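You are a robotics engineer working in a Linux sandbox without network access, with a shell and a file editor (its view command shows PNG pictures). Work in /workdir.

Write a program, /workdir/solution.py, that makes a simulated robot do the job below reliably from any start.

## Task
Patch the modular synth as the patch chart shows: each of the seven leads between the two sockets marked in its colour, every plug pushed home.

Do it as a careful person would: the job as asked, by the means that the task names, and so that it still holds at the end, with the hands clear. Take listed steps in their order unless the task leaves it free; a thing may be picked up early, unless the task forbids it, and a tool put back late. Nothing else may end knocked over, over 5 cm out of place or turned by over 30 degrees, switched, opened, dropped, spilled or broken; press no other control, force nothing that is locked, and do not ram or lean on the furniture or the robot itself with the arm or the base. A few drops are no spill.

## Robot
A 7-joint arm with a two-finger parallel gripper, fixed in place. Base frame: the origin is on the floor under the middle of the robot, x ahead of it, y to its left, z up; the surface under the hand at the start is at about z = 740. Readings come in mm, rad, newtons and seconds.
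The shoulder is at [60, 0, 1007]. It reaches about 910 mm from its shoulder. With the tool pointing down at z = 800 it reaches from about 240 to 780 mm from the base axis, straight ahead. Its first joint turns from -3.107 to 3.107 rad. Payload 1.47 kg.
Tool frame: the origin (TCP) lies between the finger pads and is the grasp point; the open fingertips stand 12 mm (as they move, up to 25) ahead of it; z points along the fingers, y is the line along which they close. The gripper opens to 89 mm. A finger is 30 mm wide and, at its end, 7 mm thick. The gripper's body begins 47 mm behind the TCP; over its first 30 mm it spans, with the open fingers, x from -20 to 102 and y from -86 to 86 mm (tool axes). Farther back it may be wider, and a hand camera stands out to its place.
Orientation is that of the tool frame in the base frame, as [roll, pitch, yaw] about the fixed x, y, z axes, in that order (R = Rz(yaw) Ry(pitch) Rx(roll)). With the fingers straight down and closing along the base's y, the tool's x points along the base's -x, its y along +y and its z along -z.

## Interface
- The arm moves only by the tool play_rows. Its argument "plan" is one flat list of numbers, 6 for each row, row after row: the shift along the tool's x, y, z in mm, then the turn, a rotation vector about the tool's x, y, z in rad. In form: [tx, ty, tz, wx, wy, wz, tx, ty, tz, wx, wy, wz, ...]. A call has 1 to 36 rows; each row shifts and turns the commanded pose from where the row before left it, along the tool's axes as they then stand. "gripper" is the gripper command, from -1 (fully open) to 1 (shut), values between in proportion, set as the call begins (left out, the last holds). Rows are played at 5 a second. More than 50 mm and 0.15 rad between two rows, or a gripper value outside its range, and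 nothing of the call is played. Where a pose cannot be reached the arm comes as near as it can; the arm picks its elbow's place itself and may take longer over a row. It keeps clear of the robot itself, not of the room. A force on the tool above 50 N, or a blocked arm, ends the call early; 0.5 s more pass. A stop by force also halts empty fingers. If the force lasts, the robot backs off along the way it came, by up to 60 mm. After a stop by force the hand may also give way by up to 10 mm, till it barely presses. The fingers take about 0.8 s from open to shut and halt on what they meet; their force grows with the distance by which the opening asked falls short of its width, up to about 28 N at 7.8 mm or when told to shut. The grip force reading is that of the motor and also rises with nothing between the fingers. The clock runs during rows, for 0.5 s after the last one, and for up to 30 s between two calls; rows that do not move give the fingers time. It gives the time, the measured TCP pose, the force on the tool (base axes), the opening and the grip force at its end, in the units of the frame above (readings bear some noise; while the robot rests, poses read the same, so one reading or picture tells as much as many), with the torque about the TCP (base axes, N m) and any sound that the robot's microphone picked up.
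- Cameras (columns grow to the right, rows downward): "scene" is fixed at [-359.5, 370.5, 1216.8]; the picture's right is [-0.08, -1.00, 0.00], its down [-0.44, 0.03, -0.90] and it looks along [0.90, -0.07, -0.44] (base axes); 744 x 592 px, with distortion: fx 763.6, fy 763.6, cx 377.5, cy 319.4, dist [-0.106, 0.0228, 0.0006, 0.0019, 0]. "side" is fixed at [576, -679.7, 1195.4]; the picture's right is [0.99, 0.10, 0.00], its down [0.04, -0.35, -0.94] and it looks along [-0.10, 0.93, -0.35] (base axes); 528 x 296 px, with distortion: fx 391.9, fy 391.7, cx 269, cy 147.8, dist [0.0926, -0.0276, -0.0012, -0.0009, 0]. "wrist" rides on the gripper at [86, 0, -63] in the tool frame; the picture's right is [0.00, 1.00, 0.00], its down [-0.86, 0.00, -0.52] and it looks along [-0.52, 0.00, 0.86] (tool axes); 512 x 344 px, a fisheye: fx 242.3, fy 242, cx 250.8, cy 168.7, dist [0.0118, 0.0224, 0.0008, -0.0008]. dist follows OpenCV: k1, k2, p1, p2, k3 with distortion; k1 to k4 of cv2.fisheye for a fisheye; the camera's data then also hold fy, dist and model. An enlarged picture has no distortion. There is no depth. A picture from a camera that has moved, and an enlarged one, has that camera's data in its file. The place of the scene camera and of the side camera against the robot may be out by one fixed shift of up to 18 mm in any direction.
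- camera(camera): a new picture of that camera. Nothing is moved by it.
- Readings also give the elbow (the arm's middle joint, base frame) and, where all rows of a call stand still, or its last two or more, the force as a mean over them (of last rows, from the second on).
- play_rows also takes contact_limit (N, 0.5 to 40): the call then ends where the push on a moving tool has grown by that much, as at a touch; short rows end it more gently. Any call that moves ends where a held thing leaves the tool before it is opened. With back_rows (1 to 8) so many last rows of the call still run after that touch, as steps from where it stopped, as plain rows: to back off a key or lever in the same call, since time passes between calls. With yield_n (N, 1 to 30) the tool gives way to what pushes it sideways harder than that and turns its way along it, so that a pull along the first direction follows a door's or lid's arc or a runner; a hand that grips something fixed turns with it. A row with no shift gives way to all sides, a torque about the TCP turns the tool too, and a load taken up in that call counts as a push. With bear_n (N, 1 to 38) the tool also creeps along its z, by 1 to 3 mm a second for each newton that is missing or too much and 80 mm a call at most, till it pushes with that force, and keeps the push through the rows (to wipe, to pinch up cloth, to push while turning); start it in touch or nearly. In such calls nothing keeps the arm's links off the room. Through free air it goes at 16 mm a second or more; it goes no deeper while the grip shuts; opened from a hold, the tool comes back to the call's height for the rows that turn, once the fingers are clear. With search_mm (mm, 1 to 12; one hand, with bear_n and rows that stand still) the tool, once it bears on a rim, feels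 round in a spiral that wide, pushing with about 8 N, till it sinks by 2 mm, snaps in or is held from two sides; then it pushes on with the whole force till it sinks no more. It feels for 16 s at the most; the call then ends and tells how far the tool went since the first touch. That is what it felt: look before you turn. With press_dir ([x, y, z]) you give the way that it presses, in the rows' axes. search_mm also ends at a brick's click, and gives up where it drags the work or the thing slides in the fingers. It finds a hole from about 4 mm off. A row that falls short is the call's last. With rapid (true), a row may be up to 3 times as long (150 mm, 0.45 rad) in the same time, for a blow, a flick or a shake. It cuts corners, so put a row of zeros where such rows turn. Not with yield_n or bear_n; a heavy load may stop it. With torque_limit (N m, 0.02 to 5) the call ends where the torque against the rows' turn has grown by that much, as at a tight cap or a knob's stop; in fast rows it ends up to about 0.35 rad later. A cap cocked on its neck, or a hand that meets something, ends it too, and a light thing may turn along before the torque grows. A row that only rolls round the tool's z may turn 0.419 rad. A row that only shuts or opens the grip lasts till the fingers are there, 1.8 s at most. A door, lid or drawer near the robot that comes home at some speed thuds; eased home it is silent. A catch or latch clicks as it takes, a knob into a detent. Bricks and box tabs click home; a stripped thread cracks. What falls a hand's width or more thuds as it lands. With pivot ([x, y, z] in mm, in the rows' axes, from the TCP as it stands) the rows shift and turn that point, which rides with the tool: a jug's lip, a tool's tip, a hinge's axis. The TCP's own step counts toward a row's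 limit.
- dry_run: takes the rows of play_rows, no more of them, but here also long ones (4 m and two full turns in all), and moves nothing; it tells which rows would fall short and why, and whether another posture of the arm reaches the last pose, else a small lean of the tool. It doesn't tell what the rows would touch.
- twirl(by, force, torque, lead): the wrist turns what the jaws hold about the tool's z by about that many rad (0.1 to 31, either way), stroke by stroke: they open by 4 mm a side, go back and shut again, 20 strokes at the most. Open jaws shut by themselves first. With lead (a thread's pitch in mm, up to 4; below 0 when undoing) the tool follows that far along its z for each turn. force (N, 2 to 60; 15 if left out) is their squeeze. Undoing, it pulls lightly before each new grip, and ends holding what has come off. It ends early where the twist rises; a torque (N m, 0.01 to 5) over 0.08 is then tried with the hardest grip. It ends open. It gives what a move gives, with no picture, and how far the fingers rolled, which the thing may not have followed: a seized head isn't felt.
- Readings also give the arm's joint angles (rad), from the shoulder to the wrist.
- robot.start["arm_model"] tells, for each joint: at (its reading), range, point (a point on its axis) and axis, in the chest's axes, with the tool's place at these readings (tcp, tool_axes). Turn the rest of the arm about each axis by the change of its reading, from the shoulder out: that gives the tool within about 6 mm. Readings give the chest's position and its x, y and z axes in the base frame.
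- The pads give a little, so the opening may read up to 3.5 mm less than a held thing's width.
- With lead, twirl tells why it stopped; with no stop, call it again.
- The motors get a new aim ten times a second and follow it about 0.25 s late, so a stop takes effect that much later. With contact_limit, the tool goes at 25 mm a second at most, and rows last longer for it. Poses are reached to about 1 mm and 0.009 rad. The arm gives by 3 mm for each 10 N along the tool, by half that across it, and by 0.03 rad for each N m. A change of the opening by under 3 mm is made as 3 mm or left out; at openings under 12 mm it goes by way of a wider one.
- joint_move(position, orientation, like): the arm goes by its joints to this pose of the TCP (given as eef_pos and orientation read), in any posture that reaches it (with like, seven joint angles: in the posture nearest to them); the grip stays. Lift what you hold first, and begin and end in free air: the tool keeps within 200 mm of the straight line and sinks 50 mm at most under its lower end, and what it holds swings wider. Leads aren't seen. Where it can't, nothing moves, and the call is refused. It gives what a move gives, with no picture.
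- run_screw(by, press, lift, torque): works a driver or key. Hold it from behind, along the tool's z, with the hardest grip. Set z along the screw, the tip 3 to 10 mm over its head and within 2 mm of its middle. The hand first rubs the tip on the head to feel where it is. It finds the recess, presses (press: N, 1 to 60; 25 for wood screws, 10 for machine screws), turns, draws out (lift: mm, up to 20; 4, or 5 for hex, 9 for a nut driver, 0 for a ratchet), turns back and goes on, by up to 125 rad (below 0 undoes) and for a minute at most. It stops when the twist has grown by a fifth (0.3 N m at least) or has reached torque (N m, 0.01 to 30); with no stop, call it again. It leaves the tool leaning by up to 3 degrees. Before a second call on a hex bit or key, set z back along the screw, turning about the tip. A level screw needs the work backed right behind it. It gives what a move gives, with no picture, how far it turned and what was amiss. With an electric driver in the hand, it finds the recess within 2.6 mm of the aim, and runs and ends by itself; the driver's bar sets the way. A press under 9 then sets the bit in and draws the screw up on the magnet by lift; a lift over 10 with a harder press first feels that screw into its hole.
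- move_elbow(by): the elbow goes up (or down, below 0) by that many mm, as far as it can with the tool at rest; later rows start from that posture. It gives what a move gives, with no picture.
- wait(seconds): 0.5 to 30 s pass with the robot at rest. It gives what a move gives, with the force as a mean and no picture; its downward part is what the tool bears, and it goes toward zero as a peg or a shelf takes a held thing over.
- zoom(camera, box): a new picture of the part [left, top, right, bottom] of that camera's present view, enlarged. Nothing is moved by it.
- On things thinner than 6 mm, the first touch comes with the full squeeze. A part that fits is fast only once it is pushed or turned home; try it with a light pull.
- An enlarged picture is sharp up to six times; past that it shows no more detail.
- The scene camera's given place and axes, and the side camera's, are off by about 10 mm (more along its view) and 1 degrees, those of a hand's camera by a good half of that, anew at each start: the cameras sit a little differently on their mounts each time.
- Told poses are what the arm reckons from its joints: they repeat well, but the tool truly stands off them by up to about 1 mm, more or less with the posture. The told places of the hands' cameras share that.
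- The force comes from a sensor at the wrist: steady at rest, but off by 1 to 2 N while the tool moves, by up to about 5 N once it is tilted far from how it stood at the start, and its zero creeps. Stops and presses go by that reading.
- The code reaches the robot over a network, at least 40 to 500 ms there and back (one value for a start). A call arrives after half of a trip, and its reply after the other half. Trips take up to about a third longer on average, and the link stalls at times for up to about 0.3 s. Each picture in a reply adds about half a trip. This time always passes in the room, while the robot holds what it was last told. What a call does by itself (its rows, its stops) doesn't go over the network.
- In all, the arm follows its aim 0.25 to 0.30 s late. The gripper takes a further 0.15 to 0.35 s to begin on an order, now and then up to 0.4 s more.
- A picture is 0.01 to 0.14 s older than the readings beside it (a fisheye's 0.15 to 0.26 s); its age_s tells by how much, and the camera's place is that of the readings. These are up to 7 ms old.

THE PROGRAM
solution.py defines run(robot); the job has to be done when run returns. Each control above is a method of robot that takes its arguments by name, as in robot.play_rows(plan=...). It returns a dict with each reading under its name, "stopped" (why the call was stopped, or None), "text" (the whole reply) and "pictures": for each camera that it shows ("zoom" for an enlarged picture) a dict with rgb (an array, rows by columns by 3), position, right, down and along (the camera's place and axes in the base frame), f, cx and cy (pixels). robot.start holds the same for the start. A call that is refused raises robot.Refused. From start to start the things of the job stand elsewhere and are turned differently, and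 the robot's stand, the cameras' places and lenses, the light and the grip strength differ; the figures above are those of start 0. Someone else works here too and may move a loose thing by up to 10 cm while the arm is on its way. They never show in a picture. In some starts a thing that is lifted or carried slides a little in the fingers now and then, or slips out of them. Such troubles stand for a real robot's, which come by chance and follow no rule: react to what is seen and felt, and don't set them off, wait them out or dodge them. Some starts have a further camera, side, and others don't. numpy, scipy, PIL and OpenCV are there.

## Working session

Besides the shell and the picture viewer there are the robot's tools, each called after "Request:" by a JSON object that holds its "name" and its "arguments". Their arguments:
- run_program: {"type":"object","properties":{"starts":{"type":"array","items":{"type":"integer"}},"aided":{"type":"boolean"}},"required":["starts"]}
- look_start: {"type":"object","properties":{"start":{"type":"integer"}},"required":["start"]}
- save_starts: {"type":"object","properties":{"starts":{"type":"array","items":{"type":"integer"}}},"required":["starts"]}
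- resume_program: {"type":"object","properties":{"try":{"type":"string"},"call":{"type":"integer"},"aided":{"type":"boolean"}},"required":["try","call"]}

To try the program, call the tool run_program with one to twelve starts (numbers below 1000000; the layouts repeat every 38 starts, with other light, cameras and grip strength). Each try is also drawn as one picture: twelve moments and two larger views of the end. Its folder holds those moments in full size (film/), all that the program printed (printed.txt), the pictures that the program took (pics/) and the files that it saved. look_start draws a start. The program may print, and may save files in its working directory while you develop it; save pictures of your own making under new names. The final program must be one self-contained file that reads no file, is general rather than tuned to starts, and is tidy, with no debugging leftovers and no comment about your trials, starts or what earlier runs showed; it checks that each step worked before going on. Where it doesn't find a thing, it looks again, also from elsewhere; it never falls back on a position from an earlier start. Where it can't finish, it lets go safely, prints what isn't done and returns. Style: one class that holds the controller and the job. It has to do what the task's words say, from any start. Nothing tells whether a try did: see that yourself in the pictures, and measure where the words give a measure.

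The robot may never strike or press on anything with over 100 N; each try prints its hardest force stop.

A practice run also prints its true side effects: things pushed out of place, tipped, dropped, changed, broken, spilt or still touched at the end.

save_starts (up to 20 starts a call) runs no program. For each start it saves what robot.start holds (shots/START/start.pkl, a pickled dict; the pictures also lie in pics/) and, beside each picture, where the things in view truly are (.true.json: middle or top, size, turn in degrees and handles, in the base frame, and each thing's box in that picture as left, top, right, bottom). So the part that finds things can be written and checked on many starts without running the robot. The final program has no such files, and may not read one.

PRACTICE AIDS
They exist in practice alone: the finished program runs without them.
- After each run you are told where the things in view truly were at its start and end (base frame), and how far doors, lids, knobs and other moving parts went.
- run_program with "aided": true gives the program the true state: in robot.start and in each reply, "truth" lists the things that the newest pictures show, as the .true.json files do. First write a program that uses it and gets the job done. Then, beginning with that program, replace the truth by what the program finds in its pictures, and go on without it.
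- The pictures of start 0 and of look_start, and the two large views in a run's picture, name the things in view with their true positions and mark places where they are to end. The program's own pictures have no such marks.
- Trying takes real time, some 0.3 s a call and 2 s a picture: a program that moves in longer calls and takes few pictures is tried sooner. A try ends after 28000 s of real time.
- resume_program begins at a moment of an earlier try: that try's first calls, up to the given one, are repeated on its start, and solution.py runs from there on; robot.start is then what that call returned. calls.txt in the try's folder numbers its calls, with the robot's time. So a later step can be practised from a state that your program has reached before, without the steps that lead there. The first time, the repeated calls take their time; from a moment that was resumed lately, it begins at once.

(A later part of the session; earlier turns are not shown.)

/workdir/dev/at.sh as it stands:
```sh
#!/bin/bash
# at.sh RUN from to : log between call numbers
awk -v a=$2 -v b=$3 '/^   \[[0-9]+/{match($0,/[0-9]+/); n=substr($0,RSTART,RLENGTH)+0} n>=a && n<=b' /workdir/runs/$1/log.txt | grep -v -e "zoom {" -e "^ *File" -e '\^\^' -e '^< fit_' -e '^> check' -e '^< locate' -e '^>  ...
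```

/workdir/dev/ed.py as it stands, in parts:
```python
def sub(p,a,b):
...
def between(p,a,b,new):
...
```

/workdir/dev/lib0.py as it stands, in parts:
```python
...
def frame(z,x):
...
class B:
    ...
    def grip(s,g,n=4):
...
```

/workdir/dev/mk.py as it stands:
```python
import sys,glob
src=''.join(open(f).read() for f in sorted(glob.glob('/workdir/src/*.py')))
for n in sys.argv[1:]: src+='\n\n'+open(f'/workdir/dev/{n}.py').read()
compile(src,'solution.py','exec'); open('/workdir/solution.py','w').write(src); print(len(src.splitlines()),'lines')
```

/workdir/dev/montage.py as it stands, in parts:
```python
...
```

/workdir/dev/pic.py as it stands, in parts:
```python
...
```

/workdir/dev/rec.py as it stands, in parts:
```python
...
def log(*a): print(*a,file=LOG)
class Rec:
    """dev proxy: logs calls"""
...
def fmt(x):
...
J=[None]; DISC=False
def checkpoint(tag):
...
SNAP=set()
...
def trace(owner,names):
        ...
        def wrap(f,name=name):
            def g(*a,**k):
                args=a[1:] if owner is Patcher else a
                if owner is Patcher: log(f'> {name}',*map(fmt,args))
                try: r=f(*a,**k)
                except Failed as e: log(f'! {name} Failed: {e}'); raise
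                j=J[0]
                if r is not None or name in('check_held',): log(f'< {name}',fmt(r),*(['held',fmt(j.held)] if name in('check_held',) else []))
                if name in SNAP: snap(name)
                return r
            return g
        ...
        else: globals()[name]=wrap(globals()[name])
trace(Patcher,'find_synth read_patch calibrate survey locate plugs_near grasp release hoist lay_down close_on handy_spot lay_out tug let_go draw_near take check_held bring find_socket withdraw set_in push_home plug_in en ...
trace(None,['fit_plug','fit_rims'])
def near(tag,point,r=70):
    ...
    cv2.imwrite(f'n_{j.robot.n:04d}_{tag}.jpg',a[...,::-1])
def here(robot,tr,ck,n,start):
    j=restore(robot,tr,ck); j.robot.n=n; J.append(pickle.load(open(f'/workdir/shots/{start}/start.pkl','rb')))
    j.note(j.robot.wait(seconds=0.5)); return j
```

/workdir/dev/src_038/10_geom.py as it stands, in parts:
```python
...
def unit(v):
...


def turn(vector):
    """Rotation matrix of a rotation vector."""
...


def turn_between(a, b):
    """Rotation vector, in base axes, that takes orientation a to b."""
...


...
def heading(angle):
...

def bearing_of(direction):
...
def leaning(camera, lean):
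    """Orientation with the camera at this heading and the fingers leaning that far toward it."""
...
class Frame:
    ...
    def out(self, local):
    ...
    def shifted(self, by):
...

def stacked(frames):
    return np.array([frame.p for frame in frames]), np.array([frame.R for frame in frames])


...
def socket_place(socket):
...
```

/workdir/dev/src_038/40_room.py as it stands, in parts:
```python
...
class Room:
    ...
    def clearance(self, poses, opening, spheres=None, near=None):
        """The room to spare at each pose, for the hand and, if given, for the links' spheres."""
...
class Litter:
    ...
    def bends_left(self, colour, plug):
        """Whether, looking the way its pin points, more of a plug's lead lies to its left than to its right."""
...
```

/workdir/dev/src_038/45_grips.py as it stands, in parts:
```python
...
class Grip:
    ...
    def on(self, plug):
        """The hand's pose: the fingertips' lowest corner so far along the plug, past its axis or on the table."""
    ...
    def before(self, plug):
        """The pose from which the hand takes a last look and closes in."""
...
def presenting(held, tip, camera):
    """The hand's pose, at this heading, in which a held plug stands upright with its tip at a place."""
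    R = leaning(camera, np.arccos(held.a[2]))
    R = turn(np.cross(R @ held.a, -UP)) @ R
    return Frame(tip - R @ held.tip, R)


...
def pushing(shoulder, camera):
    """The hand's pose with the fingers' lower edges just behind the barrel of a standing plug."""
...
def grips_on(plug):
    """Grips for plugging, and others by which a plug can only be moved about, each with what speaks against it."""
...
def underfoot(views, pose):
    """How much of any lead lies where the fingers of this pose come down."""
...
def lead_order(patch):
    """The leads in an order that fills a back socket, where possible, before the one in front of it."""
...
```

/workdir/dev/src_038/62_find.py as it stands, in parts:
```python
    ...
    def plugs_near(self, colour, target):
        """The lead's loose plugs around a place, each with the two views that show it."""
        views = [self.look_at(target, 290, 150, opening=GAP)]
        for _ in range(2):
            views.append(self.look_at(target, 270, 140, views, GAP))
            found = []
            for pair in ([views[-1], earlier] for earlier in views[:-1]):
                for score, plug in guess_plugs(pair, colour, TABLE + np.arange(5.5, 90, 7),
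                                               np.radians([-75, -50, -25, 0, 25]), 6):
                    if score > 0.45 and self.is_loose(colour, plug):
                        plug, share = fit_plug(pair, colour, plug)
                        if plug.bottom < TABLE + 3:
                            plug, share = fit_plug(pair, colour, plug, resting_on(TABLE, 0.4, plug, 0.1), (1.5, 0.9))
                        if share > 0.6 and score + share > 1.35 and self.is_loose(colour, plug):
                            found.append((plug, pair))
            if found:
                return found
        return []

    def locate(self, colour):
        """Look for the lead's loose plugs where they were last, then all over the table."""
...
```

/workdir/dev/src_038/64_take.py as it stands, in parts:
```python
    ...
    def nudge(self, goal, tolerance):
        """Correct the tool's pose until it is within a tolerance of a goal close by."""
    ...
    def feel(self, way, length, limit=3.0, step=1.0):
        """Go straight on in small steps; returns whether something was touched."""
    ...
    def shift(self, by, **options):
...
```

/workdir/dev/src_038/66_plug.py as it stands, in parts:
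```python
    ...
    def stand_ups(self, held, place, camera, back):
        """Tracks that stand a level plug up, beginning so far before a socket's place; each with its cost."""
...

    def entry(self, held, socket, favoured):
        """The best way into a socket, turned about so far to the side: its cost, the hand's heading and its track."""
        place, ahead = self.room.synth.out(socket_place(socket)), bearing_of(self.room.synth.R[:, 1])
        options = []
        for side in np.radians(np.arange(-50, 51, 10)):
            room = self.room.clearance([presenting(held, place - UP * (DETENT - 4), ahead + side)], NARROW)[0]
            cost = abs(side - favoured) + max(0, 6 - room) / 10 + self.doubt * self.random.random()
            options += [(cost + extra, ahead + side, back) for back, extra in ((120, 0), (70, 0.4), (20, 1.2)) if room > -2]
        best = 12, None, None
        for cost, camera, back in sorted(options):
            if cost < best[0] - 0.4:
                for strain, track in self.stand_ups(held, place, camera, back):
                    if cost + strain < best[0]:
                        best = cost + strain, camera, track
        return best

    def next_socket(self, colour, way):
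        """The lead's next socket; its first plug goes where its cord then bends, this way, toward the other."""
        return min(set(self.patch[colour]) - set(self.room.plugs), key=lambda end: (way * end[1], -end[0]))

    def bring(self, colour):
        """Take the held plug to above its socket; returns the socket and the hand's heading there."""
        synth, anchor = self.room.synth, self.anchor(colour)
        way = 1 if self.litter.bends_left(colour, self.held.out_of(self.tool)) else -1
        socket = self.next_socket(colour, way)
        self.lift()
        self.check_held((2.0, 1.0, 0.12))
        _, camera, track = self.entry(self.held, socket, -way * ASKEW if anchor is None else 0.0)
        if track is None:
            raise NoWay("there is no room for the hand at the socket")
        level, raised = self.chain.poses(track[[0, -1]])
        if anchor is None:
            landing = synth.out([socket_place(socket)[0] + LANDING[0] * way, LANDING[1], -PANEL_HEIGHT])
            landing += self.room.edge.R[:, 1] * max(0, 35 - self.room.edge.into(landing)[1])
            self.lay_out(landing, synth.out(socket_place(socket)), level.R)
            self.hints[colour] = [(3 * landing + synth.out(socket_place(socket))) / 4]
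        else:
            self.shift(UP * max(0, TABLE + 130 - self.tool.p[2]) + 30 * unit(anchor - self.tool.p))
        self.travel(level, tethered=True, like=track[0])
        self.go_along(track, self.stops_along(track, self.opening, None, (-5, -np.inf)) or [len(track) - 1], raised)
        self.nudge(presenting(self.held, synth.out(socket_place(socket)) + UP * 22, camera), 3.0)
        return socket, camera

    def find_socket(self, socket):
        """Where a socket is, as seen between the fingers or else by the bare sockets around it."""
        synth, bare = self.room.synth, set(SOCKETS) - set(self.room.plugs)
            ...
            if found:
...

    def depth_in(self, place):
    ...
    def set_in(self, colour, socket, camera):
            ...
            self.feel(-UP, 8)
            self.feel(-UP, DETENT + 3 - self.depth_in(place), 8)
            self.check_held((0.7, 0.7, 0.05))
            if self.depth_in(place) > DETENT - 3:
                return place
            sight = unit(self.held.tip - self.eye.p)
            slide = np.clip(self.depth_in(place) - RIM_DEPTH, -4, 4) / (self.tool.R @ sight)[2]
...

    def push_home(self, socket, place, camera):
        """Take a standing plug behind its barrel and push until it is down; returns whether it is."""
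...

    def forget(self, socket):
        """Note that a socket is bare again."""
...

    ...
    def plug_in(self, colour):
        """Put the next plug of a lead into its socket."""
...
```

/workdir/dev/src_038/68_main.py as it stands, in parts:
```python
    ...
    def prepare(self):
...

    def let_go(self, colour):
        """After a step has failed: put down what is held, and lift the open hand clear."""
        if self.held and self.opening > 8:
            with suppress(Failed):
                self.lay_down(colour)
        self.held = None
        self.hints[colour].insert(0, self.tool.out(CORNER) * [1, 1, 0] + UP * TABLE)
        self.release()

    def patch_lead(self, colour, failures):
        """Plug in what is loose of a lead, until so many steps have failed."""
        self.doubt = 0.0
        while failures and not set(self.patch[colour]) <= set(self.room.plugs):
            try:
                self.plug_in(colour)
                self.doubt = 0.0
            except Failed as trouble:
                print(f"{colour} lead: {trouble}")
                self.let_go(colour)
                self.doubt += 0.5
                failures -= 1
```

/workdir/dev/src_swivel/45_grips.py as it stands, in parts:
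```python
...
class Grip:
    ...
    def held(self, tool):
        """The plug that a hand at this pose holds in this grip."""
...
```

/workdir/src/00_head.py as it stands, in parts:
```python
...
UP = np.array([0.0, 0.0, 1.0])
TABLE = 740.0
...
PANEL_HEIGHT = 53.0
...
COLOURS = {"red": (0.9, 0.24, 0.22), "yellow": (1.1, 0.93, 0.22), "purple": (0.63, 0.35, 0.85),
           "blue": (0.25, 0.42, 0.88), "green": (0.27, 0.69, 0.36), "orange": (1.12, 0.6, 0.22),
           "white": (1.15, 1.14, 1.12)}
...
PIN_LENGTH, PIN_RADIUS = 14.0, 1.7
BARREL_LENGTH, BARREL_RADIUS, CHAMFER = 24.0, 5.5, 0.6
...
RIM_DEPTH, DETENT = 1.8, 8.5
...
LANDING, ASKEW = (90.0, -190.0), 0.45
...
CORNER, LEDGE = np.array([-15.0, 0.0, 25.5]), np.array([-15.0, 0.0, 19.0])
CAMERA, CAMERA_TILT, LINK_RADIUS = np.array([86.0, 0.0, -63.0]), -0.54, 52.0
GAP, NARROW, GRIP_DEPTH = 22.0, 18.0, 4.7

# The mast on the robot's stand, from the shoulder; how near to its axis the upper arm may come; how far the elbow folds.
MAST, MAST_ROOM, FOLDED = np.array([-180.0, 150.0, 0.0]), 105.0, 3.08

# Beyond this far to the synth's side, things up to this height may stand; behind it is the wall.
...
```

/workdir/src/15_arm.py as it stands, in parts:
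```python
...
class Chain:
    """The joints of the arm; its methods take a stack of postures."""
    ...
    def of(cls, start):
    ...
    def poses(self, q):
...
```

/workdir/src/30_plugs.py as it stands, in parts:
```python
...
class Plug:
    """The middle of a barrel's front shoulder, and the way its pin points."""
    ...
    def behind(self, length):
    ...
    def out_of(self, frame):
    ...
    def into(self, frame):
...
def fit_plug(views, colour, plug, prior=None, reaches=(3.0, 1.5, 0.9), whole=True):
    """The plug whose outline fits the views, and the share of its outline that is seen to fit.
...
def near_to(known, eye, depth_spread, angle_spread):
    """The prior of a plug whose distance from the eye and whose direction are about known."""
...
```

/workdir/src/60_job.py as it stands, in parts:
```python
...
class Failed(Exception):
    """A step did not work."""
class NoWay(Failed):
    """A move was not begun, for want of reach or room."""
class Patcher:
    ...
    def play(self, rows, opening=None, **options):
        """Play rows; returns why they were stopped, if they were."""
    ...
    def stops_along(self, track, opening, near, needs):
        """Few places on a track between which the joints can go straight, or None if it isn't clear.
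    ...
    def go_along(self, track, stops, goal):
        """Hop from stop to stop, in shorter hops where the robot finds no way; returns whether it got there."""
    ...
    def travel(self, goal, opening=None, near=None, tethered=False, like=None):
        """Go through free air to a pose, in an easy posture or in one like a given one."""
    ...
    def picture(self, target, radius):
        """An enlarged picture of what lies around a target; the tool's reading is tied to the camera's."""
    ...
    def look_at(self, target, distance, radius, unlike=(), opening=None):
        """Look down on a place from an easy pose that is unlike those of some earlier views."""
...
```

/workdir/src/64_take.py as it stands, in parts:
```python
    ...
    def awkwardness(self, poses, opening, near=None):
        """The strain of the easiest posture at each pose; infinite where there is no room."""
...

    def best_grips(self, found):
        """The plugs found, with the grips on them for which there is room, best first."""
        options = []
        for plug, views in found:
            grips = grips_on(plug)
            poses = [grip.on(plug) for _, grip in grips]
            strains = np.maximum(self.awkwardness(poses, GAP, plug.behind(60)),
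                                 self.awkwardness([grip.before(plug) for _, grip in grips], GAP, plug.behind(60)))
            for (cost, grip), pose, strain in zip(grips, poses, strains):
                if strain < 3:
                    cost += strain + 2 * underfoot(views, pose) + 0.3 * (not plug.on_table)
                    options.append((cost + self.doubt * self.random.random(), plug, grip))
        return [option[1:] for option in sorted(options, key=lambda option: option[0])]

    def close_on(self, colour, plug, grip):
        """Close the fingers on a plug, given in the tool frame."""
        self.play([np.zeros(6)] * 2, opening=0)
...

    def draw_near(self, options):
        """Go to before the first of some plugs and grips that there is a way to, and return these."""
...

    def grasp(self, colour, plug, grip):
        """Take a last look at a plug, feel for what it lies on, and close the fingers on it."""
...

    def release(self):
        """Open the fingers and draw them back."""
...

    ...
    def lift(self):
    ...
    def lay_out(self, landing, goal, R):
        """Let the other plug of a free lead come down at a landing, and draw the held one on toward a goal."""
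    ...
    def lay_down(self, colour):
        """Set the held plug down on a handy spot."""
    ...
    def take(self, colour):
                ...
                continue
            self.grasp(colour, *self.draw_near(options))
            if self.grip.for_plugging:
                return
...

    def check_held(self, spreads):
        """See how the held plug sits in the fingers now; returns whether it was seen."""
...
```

```bash
cd /workdir; cat > /tmp/p3.py <<'EOF'
from ed import *
sub('src/00_head.py','''GAP, NARROW, GRIP_DEPTH = 22.0, 18.0, 4.7
''','''GAP, NARROW, GRIP_DEPTH = 22.0, 18.0, 4.7

# The furthest that the hand leans at a socket, with the wrist still clear of the table.
FLATTEST = np.radians(79.5)
''')
sub('src/45_grips.py','''    R = leaning(camera, np.arccos(held.a[2]))
    R = turn(np.cross(R @ held.a, -UP)) @ R
''','''    R = leaning(camera, min(np.arccos(held.a[2]), FLATTEST))
    R = turn(heading(camera) * (np.cross(R @ held.a, -UP) @ heading(camera))) @ R
''')
between('src/66_plug.py','    def bring(','    def find_socket(','''    def stand_up(self, track):
        """Go to the beginning of a track and along it; returns whether there was a way."""
        level, raised = self.chain.poses(track[[0, -1]])
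        with suppress(NoWay):
            self.travel(level, tethered=True, like=track[0])
            stops = self.stops_along(track, self.opening, None, (-5, -np.inf)) or [len(track) - 1]
            return self.go_along(track, stops, raised)
        return False

    def bring(self, colour):
        """Take the held plug to above its socket; returns the socket and the hand's heading there."""
        synth, anchor = self.room.synth, self.anchor(colour)
        way = 1 if self.litter.bends_left(colour, self.held.out_of(self.tool)) else -1
        socket = self.next_socket(colour, way)
        place, favoured = synth.out(socket_place(socket)), -way * ASKEW if anchor is None else 0.0
        self.lift()
        self.check_held((2.0, 1.0, 0.12))
        camera, track = self.entry(socket, favoured)
        if anchor is None:
            landing = synth.out([socket_place(socket)[0] + LANDING[0] * way, LANDING[1], -PANEL_HEIGHT])
            landing += self.room.edge.R[:, 1] * max(0, 35 - self.room.edge.into(landing)[1])
            self.lay_out(landing, place, self.chain.poses(track[:1])[0].R)
            self.hints[colour] = [(3 * landing + place) / 4]
        else:
            self.shift(UP * max(0, TABLE + 130 - self.tool.p[2]) + 30 * unit(anchor - self.tool.p))
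        for _ in range(3):
            if self.stand_up(track):
                self.nudge(presenting(self.held, place + UP * 22, camera), 3.0)
                return socket, camera
            self.doubt += 0.7
            camera, track = self.entry(socket, favoured)
        raise NoWay("there is no way to the socket")

''')
between('src/66_plug.py','    def entry(','    def next_socket(','''    def entry(self, socket, favoured):
        """The best way for the held plug into a socket, turned about so far to the side: the hand's heading and track."""
        place, ahead = self.room.synth.out(socket_place(socket)), bearing_of(self.room.synth.R[:, 1])
        options = []
        for side in SIDES:
            room = self.room.clearance([presenting(self.held, place - UP * (DETENT - 4), ahead + side)], NARROW)[0]
            cost = abs(side - favoured) + max(0, 6 - room) / 10 + self.doubt * self.random.random()
            options += [(cost + extra, ahead + side, back) for back, extra in ((120, 0), (70, 0.4), (20, 1.2)) if room > -2]
        least, best = 12, None
        for cost, camera, back in sorted(options):
            if cost < least - 0.4:
                for strain, track in self.stand_ups(self.held, place, camera, back):
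                    if cost + strain < least:
                        least, best = cost + strain, (camera, track)
        if best is None:
            raise NoWay("there is no room for the hand at the socket")
        return best

''')
sub('src/00_head.py','''FLATTEST = np.radians(79.5)
''','''FLATTEST = np.radians(79.5)

# How far the hand may be turned at a socket, from facing the synth squarely.
SIDES = np.radians(np.arange(-70, 71, 10))
''')
sub('src/66_plug.py','''            self.feel(-UP, DETENT + 3 - self.depth_in(place), 8)
            self.check_held((0.7, 0.7, 0.05))
            if self.depth_in(place) > DETENT - 3:
                return place
''','''            for _ in range(2):
                self.feel(-UP, DETENT + 3 - self.depth_in(place), 8)
                self.check_held((0.7, 0.7, 0.05))
                if not RIM_DEPTH + 1 < self.depth_in(place) < DETENT - 2:
                    break
            if self.depth_in(place) > RIM_DEPTH + 1.7:
                return place
''')
between('src/66_plug.py','    def push_home(','    def forget(','''    def press(self, force, rocking=None):
        """Bear down on a plug, rocking it to and fro along a heading if one is given."""
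        rows = np.zeros((6, 6))
        if rocking is not None:
            rows = np.outer([1, 1, -1, -1, -1, -1, 1, 1], np.r_[1.3 * heading(rocking) @ self.tool.R, 0, 0, 0])
        self.play(rows, bear_n=force, yield_n=6, press_dir=(-UP @ self.tool.R).tolist())

    def push_home(self, socket, place, camera):
        """Take a standing plug behind its barrel and push until it is down; returns whether it is."""
        self.held = None
        others = replace(self.room, plugs=set(self.room.plugs) - {socket})
        wide = next((gap for gap in (GAP + 4, GAP) if others.clearance([self.tool], gap)[0] > 3), NARROW)
        for height in PIN_LENGTH - DETENT + np.array([0, 3, 6]):
            self.play([np.zeros(6)] * 3, opening=wide)
            self.nudge(pushing(place + UP * height, camera), 0.8)
            self.play([np.zeros(6)] * 2, opening=0)
            if self.opening < 9:
                break
        if self.opening < 2.5:
            self.forget(socket)
            raise Failed("the plug did not stay in its socket")
        self.heard = ""
        for force, rocking in ((14, None), (22, None), (30, None), (38, None), (38, camera)):
            self.press(force, rocking)
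            down = self.tool.out(LEDGE)[2] < place[2] + BARREL_LENGTH + 2
            if down or "snap" in self.heard:
                self.press(max(force, 22))
                break
        home = "snap" in self.heard or (down and 5 < self.opening < 8.5)
        self.shift(UP * 0.2 * max(0, self.force[2]))
        self.play([np.zeros(6)] * 3, opening=wide)
        return home

''')
between('src/64_take.py','    def grasp(','    def release(','''    def seen_anew(self, colour, plug):
        """A plug that the hand is near to, as it is seen now."""
        view = self.picture(plug.middle, 42)
        seen, share = fit_plug([view], colour, plug, near_to(plug, view.frame.p, 1.0, 0.04), (5.0, 2.5, 1.2))
        if share < 0.45 or np.linalg.norm(seen.middle - plug.middle) > 7:
            raise Failed(f"the {colour} plug is not where it was")
        return seen if seen.on_table == plug.on_table else Plug(seen.p * [1, 1, 0] + plug.p * UP, plug.a)

    def grasp(self, colour, plug, grip):
        """Take a last look at a plug, feel for what it lies on, and close the fingers on it."""
        self.play([np.zeros(6)])
        plug = self.seen_anew(colour, plug)
        pose, down = grip.on(plug), -UP if plug.on_table else grip.down(plug)
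        self.nudge(pose.shifted(-16 * down), 1.5)
        self.shift(pose.p - 6 * down - self.tool.p)
        touched = self.feel(down, 9 if plug.on_table else 6, step=1.2)
        if (pose.p - self.tool.p) @ down > 3.2:
            raise Failed(f"the fingers met something beside the {colour} plug")
        if touched:
            self.shift(-0.7 * down)
        self.close_on(colour, plug.into(pose), grip)

''')
between('src/68_main.py','    def let_go(',None,'''    def let_go(self, colour):
        """After a step has failed: put down what is held, and lift the open hand clear."""
        if self.held and self.opening > 8:
            with suppress(Failed):
                self.shift(UP * 20)
                self.lay_down(colour)
        self.held = None
        self.hints[colour].insert(0, self.tool.out(CORNER) * [1, 1, 0] + UP * TABLE)
        self.release()

    def patch_lead(self, colour, failures):
        """Plug in what is loose of a lead, until so many steps have failed."""
        self.doubt = 0.0
        while failures and not set(self.patch[colour]) <= set(self.room.plugs):
            try:
                self.plug_in(colour)
                self.doubt = 0.0
            except Failed as trouble:
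                print(f"{colour} lead: {trouble}")
                self.let_go(colour)
                self.doubt += 0.5
                failures -= 1

    def undone(self):
        return [colour for colour in COLOURS if colour not in self.patch or not set(self.patch[colour]) <= self.seated]

    def park(self):
        """Take the empty hand up and away from the leads."""
        with suppress(Failed):
            self.look_at(self.room.synth.out([0, -120, 0]), 420, 250)

    def work(self):
        try:
            self.prepare()
            for _ in range(2):
                for colour in lead_order(self.patch):
                    self.patch_lead(colour, 6)
        except Failed as trouble:
            print(trouble)
        if self.room:
            self.park()
        print("Not done: " + ", ".join(self.undone()) if self.undone() else "All seven leads are patched.")


def run(robot):
    Patcher(robot).work()
''')
EOF
PYTHONPATH=dev python3 /tmp/p3.py; python3 dev/mk.py; dev/at.sh 038_start5 654 702 | head -90
```

```text
1878 lines
```

```bash
cd /workdir; grep -n -e '^CK' -e '^! grasp' runs/038_start5/log.txt | tail; dev/at.sh 038_start5 560 620 | head -70
```

```text
52:CK 34 prepared
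228:CK 133 purple
408:CK 237 red
584:CK 337 yellow
762:CK 438 green
940:CK 539 blue
1066:! grasp Failed: the orange plug is not where it was
1102:! grasp Failed: the fingers did not close on the orange plug's barrel
1138:! grasp Failed: the fingers did not close on the orange plug's barrel
1146:CK 643 orange
 [560] jm p=[345.3 -405.1 1109.3] F=[-0.5 -0.1 -0.2] w=10.0 
 [561] jm p=[296.0 -180.1 1107.6] F=[-0.6 0.0 -0.1] w=10.4 
 [562] jm p=[289.0 -147.1 1107.7] F=[-0.4 -0.3 -0.3] w=10.4 
 [563] wait 0 {'seconds': 2} p=[288.6 -147.9 1108.2] F=[-0.6 0.1 0.0] w=10.4 
 [564] jm p=[289.1 -148.1 1081.5] F=[-0.4 0.0 0.1] w=10.4 
 [565] wait 0 {'seconds': 1} p=[289.2 -148.1 1081.4] F=[-0.6 0.0 -0.2] w=10.4 
 [566] jm p=[350.2 -178.3 1048.3] F=[-0.7 -0.1 0.1] w=10.0 
 [567] jm p=[391.7 -200.8 977.5] F=[-0.7 0.0 0.2] w=10.0 
 [568] jm p=[357.0 -297.0 900.9] F=[-0.7 0.2 0.3] w=10.0 
 [569] jm p=[369.5 -290.5 888.1] F=[-0.8 0.0 -0.1] w=10.0 
 [570] jm p=[378.4 -284.3 878.4] F=[-0.6 0.3 -0.4] w=10.0 
 [571] jm p=[381.3 -282.6 875.2] F=[-0.5 -0.2 -0.1] w=10.0 
 [572] r 4 p=[433.4 -251.0 848.9] F=[-0.5 -0.2 0.0] w=10.0 
< bring [[0,7],0.54]
> set_in orange [0,7] 0.54
< check_held True held Plug([-12.91 -0.29 27.25],[-0.97 -0.01 0.23])
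 [574] r 3 p=[432.5 -251.8 837.6] F=[-0.6 0.1 -0.2] w=10.0 
> find_socket [0,7]
< find_socket [ 452.32 -239.41 793.22]
< check_held True held Plug([-13.02 -0.17 27.18],[-0.97 -0.01 0.23])
 [578] r 3 p=[432.7 -251.7 828.5] F=[-0.5 0.0 0.1] w=10.0 
 [579] r 3 p=[431.7 -251.4 829.7] F=[-0.5 -0.1 -0.1] w=10.0 
 [580] r 3 p=[433.1 -250.5 828.6] F=[-0.6 0.2 -0.2] w=10.0 
 [581] r 8 {lim: 3.0} p=[432.3 -251.5 821.8] F=[-0.3 -0.1 -0.5] w=10.0 STOP8
 [582] r 7 {lim: 8} p=[432.2 -251.5 817.2] F=[-2.0 0.3 6.8] w=10.0 
< check_held True held Plug([-13.11 -0.01 27.25],[-0.97 -0. 0.23])
< set_in [ 452.32 -239.41 793.22]
> push_home [0,7] [ 452.32 -239.41 793.22] 0.54
 [584] r 3 {g: 0.6} p=[432.2 -251.5 817.1] F=[-0.4 0.1 0.1] w=17.9 
 [585] r 3 p=[440.3 -245.6 844.1] F=[-0.5 0.2 -0.2] w=17.9 
 [586] r 3 p=[440.6 -247.2 846.0] F=[-0.6 0.0 -0.3] w=17.9 
 [587] r 2 {g: 1.0} p=[440.6 -247.0 845.9] F=[-0.3 0.0 -0.1] w=6.4 
 [588] r 6 {bear: 14} p=[441.1 -247.3 840.2] F=[-3.3 1.0 11.3] w=6.4 snap 
 [589] r 1 p=[441.2 -247.5 840.2] F=[-1.1 1.0 5.6] w=6.4 
 [590] r 3 {g: 0.6} p=[441.1 -247.4 840.2] F=[-0.6 -0.2 -0.1] w=17.9 
< push_home True
> withdraw
 [591] r 1 p=[405.7 -267.2 850.5] F=[-0.4 0.0 0.0] w=17.9 
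 [592] jm p=[350.0 -301.1 880.9] F=[-0.4 0.0 0.2] w=17.9 
> plug_in orange
> take orange
> locate orange
> plugs_near orange [ 323.48 -173.27 753.47]
 [594] jm p=[345.3 -277.4 1031.4] F=[-0.5 0.0 0.0] w=17.9 
 [595] jm p=[324.2 -174.5 967.3] F=[-0.4 -0.1 0.2] w=17.9 
 [596] r 4 {g: 0.51} p=[324.5 -174.6 967.3] F=[-0.6 0.0 0.1] w=22.0 
 [597] r 1 p=[324.5 -174.6 967.3] F=[-0.6 0.1 0.1] w=22.0 
 [599] jm p=[352.6 -195.4 944.0] F=[-0.5 0.0 0.1] w=22.0 
 [600] r 1 p=[352.4 -195.1 944.1] F=[-0.5 0.0 0.1] w=22.0 
 [602] jm p=[325.0 -166.1 947.3] F=[-0.5 0.0 0.1] w=22.0 
 [603] r 1 p=[325.0 -166.2 947.4] F=[-0.6 0.1 0.1] w=22.0 
< plugs_near [[Plug([ 355.42 -131.62 744.69],[-0.81 -0.22 -0.55]),[V,V]],[Plug([ 355.06 -132.91 747.78],[-0.81 -0.21 -0.54]),[V,V]]]
 [605] jm p=[348.3 -156.9 828.1] F=[-0.6 0.1 0.0] w=22.0 
< draw_near [Plug([ 355.06 -132.91 747.78],[-0.81 -0.21 -0.54]),Grip(75,-1,28,-15)]
> grasp orange Plug([ 355.06 -132.91 747.78],[-0.81 -0.21 -0.54]) Grip(75,-1,28,-15)
 [606] r 1 p=[348.3 -156.9 828.2] F=[-0.6 0.0 0.1] w=22.0 
! grasp Failed: the orange plug is not where it was
! take Failed: the orange plug is not where it was
! plug_in Failed: the orange plug is not where it was
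> let_go orange
> release
 [608] r 3 p=[348.3 -156.9 828.2] F=[-0.6 0.2 0.0] w=22.0 
 [609] r 3 p=[341.1 -166.9 895.4] F=[-0.4 -0.1 -0.1] w=22.0 
> plug_in orange
> take orange
> locate orange
> plugs_near orange [ 339.02 -153.79 740. ]
 [611] jm p=[339.5 -155.0 954.1] F=[-0.7 0.1 -0.3] w=22.0 
 [612] r 1 p=[339.4 -154.9 953.6] F=[-0.7 -0.1 -0.1] w=22.0 
 [614] jm p=[337.3 -146.9 933.9] F=[-0.5 -0.1 0.2] w=22.0 
```

```bash
cd /workdir; cat > dev/e15.py <<'EOF'
def run(robot):
    j=here(robot,'038_start5',539,592,5); j.chain=Chain.of(J[1]); j.room.plugs+=((0,7),); j.hints['orange']=[np.array([323.,-173,753])]
    try:
        found=j.locate('orange'); plug,grip=j.draw_near(j.best_grips(found))
        def both(tag):
            near(tag,plug.middle,80); v=j.picture(plug.middle,42); cv2.imwrite(f'w_{j.robot.n:04d}_{tag}.jpg',v.rgb[...,::-1])
            log('truth',[(t['name'],t['centre']) for t in j.robot.truth if t['name'].startswith('orange patch plug')])
            log('fit',fmt(fit_plug([v],'orange',plug,near_to(plug, v.frame.p, 1.0, 0.04), (5.0, 2.5, 1.2))))
        j.play([np.zeros(6)]); both('before')
        pose,down=grip.on(plug),grip.down(plug)
        j.nudge(pose.shifted(-16*down),1.5); both('16')
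        j.nudge(pose.shifted(-6*down),1.5); both('6')
        j.feel(down,6,step=1.2); both('0')
        j.play([np.zeros(6)]*2,opening=0); both('closed')
    except Exception as e: print(repr(e)); log(traceback.format_exc())
EOF
python3 dev/mk.py rec e15
```

```text
1991 lines
```

Request:
{"name": "resume_program", "arguments": {"try": "038_start5", "call": 592, "aided": true}}

```text
start 5: the program ran to its end; ended at 924 s after 25 calls; force stops 0; side effects: mod orange lead b is still touched; picture: runs/039_start5/film.png
truly, at the start (base frame, mm): red patch lead middle [517.0, 242.0, 742.0]; red patch plug middle [484.0, 148.0, 745.0], turned 177.0 degrees; red patch plug middle [528.0, 143.0, 745.0], turned 176.0 degrees; yellow patch lead middle [297.0, -313.0, 742.0]; yellow patch plug middle [313.0, -214.0, 745.0], turned 160.0 degrees; yellow patch plug middle [354.0, -231.0, 745.0], turned 161.0 degrees; purple patch lead middle [523.0, -513.0, 744.0]; purple patch plug middle [538.0, -415.0, 745.0], turned -111.0 degrees; purple patch plug middle [572.0, -429.0, 745.0], turned 163.0 degrees; blue patch lead middle [367.0, 52.0, 742.0]; blue patch plug middle [351.0, -33.0, 745.0], turned 167.0 degrees; blue patch plug middle [393.0, -46.0, 745.0], turned 160.0 degrees; green patch lead middle [592.0, 229.0, 742.0]; green patch plug middle [598.0, 130.0, 745.0], turned -161.0 degrees; green patch plug middle [640.0, 142.0, 745.0], turned -161.0 degrees; orange patch lead middle [478.0, -487.0, 743.0]
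truly, at the end (base frame, mm): red patch lead middle [482.0, -29.0, 816.0]; red patch plug middle [489.0, -29.0, 803.0], turned -147.0 degrees; red patch plug middle [423.0, -81.0, 760.0], turned -46.0 degrees; yellow patch lead middle [450.0, -85.0, 794.0]; yellow patch plug middle [396.0, -166.0, 760.0], turned 31.0 degrees; yellow patch plug middle [348.0, -39.0, 756.0], turned 41.0 degrees; purple patch lead middle [534.0, -84.0, 860.0]; purple patch plug middle [491.0, -169.0, 803.0], turned 21.0 degrees; purple patch plug middle [489.0, 6.0, 808.0], turned -68.0 degrees; blue patch lead middle [364.0, 53.0, 743.0]; blue patch plug middle [337.0, -32.0, 745.0], turned 157.0 degrees; blue patch plug middle [394.0, -47.0, 746.0], turned 164.0 degrees; green patch lead middle [475.0, -160.0, 814.0]; green patch plug middle [452.0, -134.0, 806.0], turned -130.0 degrees; green patch plug middle [483.0, -263.0, 798.0], turned -57.0 degrees; orange patch lead middle [477.0, -224.0, 818.0]
```

```bash
cd /workdir; head -8 runs/039_start5/calls.txt; sed -n '590,596p' runs/039_start5/calls.txt;  sed -n '590,596p' runs/038_start5/calls.txt; diff <(head -592 runs/039_start5/calls.txt) <(head -592 runs/038_start5/calls.txt) | head -20; sed -i "s/            log('truth'.*/            pass/" dev/e15.py; python3 dev/mk.py rec e15
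```

```text
1 4.2 s joint_move
2 5.2 s play_rows
3 5.4 s zoom
4 7.7 s joint_move
5 8.7 s play_rows
6 9.0 s zoom
7 12.5 s joint_move
8 13.5 s play_rows
590 892.4 s play_rows
591 893.4 s play_rows
592 895.0 s joint_move
593 896.3 s wait
594 901.0 s joint_move
595 902.5 s joint_move
596 904.1 s play_rows
590 899.1 s play_rows
591 900.1 s play_rows
592 901.7 s joint_move
593 902.0 s zoom
594 906.0 s joint_move
595 907.6 s joint_move
596 909.2 s play_rows
63,221c63,221
< 63 101.4 s joint_move
< 64 102.9 s joint_move
< 65 104.8 s joint_move
< 66 106.4 s play_rows
< 67 106.6 s zoom
< 68 108.2 s play_rows
< 69 108.5 s zoom
< 70 108.9 s zoom
< 71 109.4 s zoom
< 72 111.0 s play_rows
< 73 112.9 s play_rows
< 74 116.3 s play_rows
< 75 116.6 s zoom
< 76 118.6 s play_rows
< 77 120.0 s play_rows
< 78 121.4 s play_rows
< 79 122.8 s play_rows
< 80 124.6 s play_rows
< 81 126.7 s play_rows
1991 lines
```

```bash
cd /workdir; sed -n '61,64p' runs/039_start5/calls.txt;  sed -n '61,64p' runs/038_start5/calls.txt; dev/at.sh 038_start5 60 64; grep -c REFUSED runs/038_*/log.txt
```

```text
61 98.0 s joint_move
62 99.9 s joint_move
63 101.4 s joint_move
64 102.9 s joint_move
61 98.0 s joint_move
62 99.9 s joint_move
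63 101.7 s joint_move
64 103.2 s joint_move
 [60] jm p=[414.0 -131.2 976.3] F=[-0.2 -0.2 -0.3] w=10.0 
 [61] jm p=[385.1 -209.3 899.7] F=[-0.1 -0.2 -0.2] w=10.0 
 [62] jm p=[395.9 -205.0 890.2] F=[-0.2 0.0 0.0] w=10.0 
 [63] joint_move REFUSED it found no way there; nothing [-1. -0.1 -0. 2.8 -1.3 -0.6 -0.2]
 [63] jm p=[399.7 -203.2 887.0] F=[-0.5 -0.4 0.0] w=10.0 
 [64] jm p=[402.7 -202.1 884.3] F=[-0.2 0.0 -0.3] w=10.0 
runs/038_start1/log.txt:0
runs/038_start12/log.txt:56
runs/038_start14/log.txt:101
runs/038_start2/log.txt:40
runs/038_start4/log.txt:6
runs/038_start5/log.txt:2
runs/038_start6/log.txt:0
runs/038_start8/log.txt:48
```

```bash
cd /workdir; python3 dev/montage.py dev/out/m.png 3 0.6 $(python3 dev/pic.py '^! grasp' 3 038_start5) $(ls runs/038_start5/d_06*let_go.jpg)
```

```text
(no output)
```

View /workdir/dev/out/m.png

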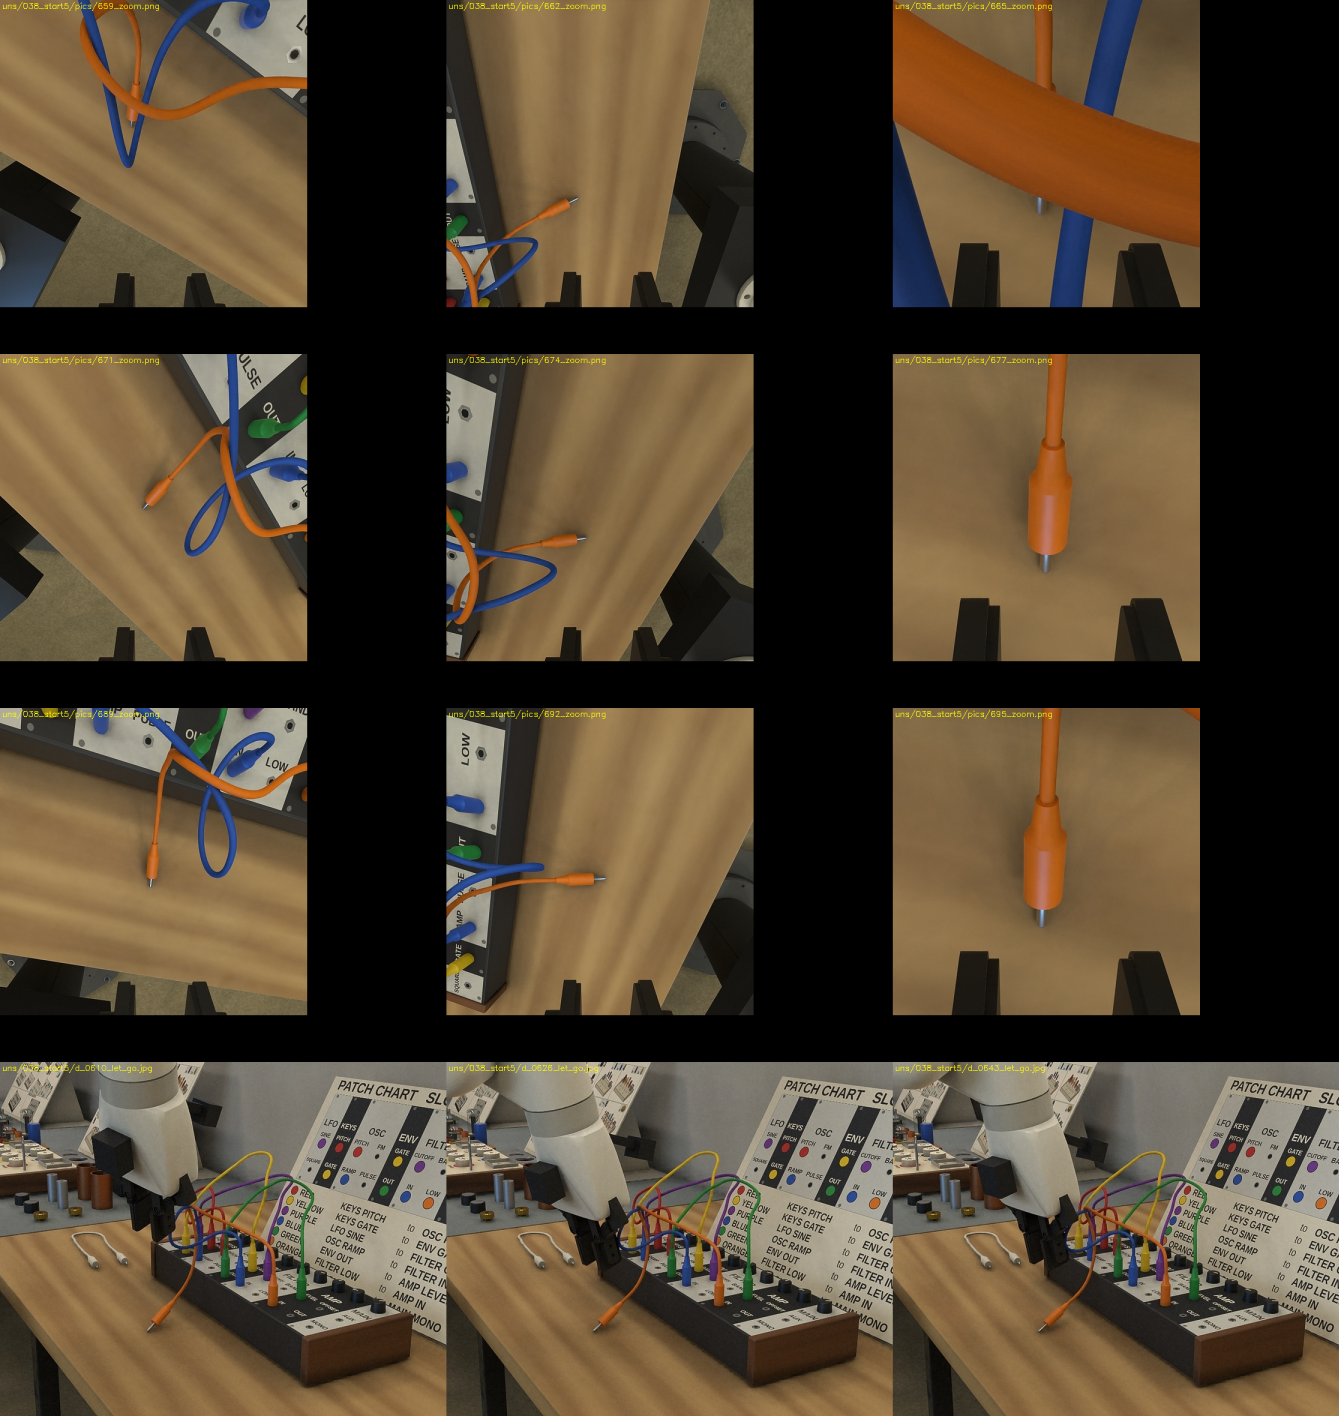

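```bash
cd /workdir; cat > /tmp/p4.py <<'EOF'
from ed import *
between('src/64_take.py','    def best_grips(','    def close_on(','''    def best_grips(self, found):
        """The plugs found, with the grips on them that have room and are unlike those that missed, best first."""
        options = []
        for plug, views in found:
            grips = grips_on(plug)
            poses = [grip.on(plug) for _, grip in grips]
            strains = np.maximum(self.awkwardness(poses, GAP, plug.behind(60)),
                                 self.awkwardness([grip.before(plug) for _, grip in grips], GAP, plug.behind(60)))
            for (cost, grip), pose, strain in zip(grips, poses, strains):
                if strain < 3:
                    cost += strain + 3 * underfoot(views, pose) + 0.3 * (not plug.on_table)
                    cost += sum(2.2 * alike(pose, missed) for missed in self.missed)
                    options.append((cost + min(self.doubt, 1) * self.random.random(), plug, grip))
        return [option[1:] for option in sorted(options, key=lambda option: option[0]) if option[0] < 7]

''')
sub('src/10_geom.py','''def stacked(''','''def alike(a, b):
    """1 for equal poses, falling toward 0 as they differ."""
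    return np.exp(-(np.linalg.norm(a.p - b.p) / 40) ** 2 - (np.linalg.norm(turn_between(a.R, b.R)) / 1.5) ** 2)


def stacked(''')
between('src/64_take.py','    def grasp(','    def release(','''    def grasp(self, colour, plug, grip):
        """Close in on a plug, following it if it gives way; feel for what it lies on, and close the fingers on it."""
        self.play([np.zeros(6)])
        seen = self.seen_anew(colour, plug, 1.0)
        for _ in range(3):
            plug = seen
            pose, down = grip.on(plug), -UP if plug.on_table else grip.down(plug)
            self.nudge(pose.shifted(-16 * down), 1.5)
            self.shift(pose.p - 6 * down - self.tool.p, still=1)
            with suppress(Failed):
                seen = self.seen_anew(colour, plug, 2.0)
            if np.linalg.norm(seen.behind(20) - plug.behind(20)) < 2:
                break
        touched = self.feel(down, 9 if plug.on_table else 6, step=1.2)
        if (pose.p - self.tool.p) @ down > 3.2:
            raise Failed(f"the fingers met something beside the {colour} plug")
        if touched:
            self.shift(-0.7 * down)
        self.close_on(colour, plug.into(pose), grip)

''')
between('src/64_take.py','    def seen_anew(','    def grasp(','''    def seen_anew(self, colour, plug, spread):
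        """A plug that the hand is near to, as it is seen now; it may have moved by about a spread."""
        view = self.picture(plug.middle, 42)
        prior = near_to(plug, view.frame.p, spread, 0.04 * spread)
        seen, share = fit_plug([view], colour, plug, prior, (5.0, 2.5, 1.2))
        if share < 0.45 or np.linalg.norm(seen.middle - plug.middle) > 7 * spread:
            raise Failed(f"the {colour} plug is not where it was")
        return seen if seen.on_table == plug.on_table else Plug(seen.p * [1, 1, 0] + plug.p * UP, plug.a)

''')
sub('src/64_take.py','''            self.grasp(colour, *self.draw_near(options))
''','''            plug, grip = self.draw_near(options)
            self.missed.append(grip.on(plug))
            self.grasp(colour, plug, grip)
            self.missed.pop()
''')
sub('src/60_job.py','''        self.doubt = 0.0
''','''        self.doubt = 0.0
        self.missed = []
''')
sub('src/68_main.py','''        self.doubt = 0.0
        while''','''        self.doubt, self.missed = 0.0, []
        while''')
sub('src/68_main.py','''                self.doubt = 0.0
            except''','''                self.doubt, self.missed = 0.0, []
            except''')
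sub('dev/rec.py',"plugs_near grasp release","plugs_near seen_anew grasp release")
sub('dev/rec.py',"""                except Failed as e: log(f'! {name} Failed: {e}'); raise
""","""                except Failed as e:
                    log(f'! {name} Failed: {e}')
                    if name in('grasp','set_in','push_home','bring'): scene(name)
                    raise
""")
sub('dev/rec.py',"def here(","""def scene(tag):
    j=J[0]; p=j.tool.out(CORNER); near('f_'+tag,p,90)
    v=j.picture(p,45); cv2.imwrite(f'n_{j.robot.n:04d}_w_{tag}.jpg',v.rgb[...,::-1])
def here(""")
open('/workdir/dev/e6.py','w').write('''_pl=Patcher.patch_lead
def pl(j,colour,n):
    if set(j.patch[colour])<=set(j.room.plugs): return
    _pl(j,colour,n); print(colour,[int(s in j.seated) for s in j.patch[colour]],round(j.robot.t),end='; '); checkpoint(colour)
    if not set(j.patch[colour])<=set(j.room.plugs): raise Failed('gave up')
Patcher.patch_lead=pl
_pr=Patcher.prepare
def pr(j): _pr(j); checkpoint('prepared')
Patcher.prepare=pr
def run(robot):
    j=Patcher(Rec(robot)); J[0]=j; J.append(robot.start)
    SNAP.update('withdraw tug let_go'.split())
    try: j.work()
    except Exception as e: print(repr(e)); log(traceback.format_exc())
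''')
EOF
PYTHONPATH=dev python3 /tmp/p4.py; python3 dev/mk.py rec e6
```

```text
2013 lines
```

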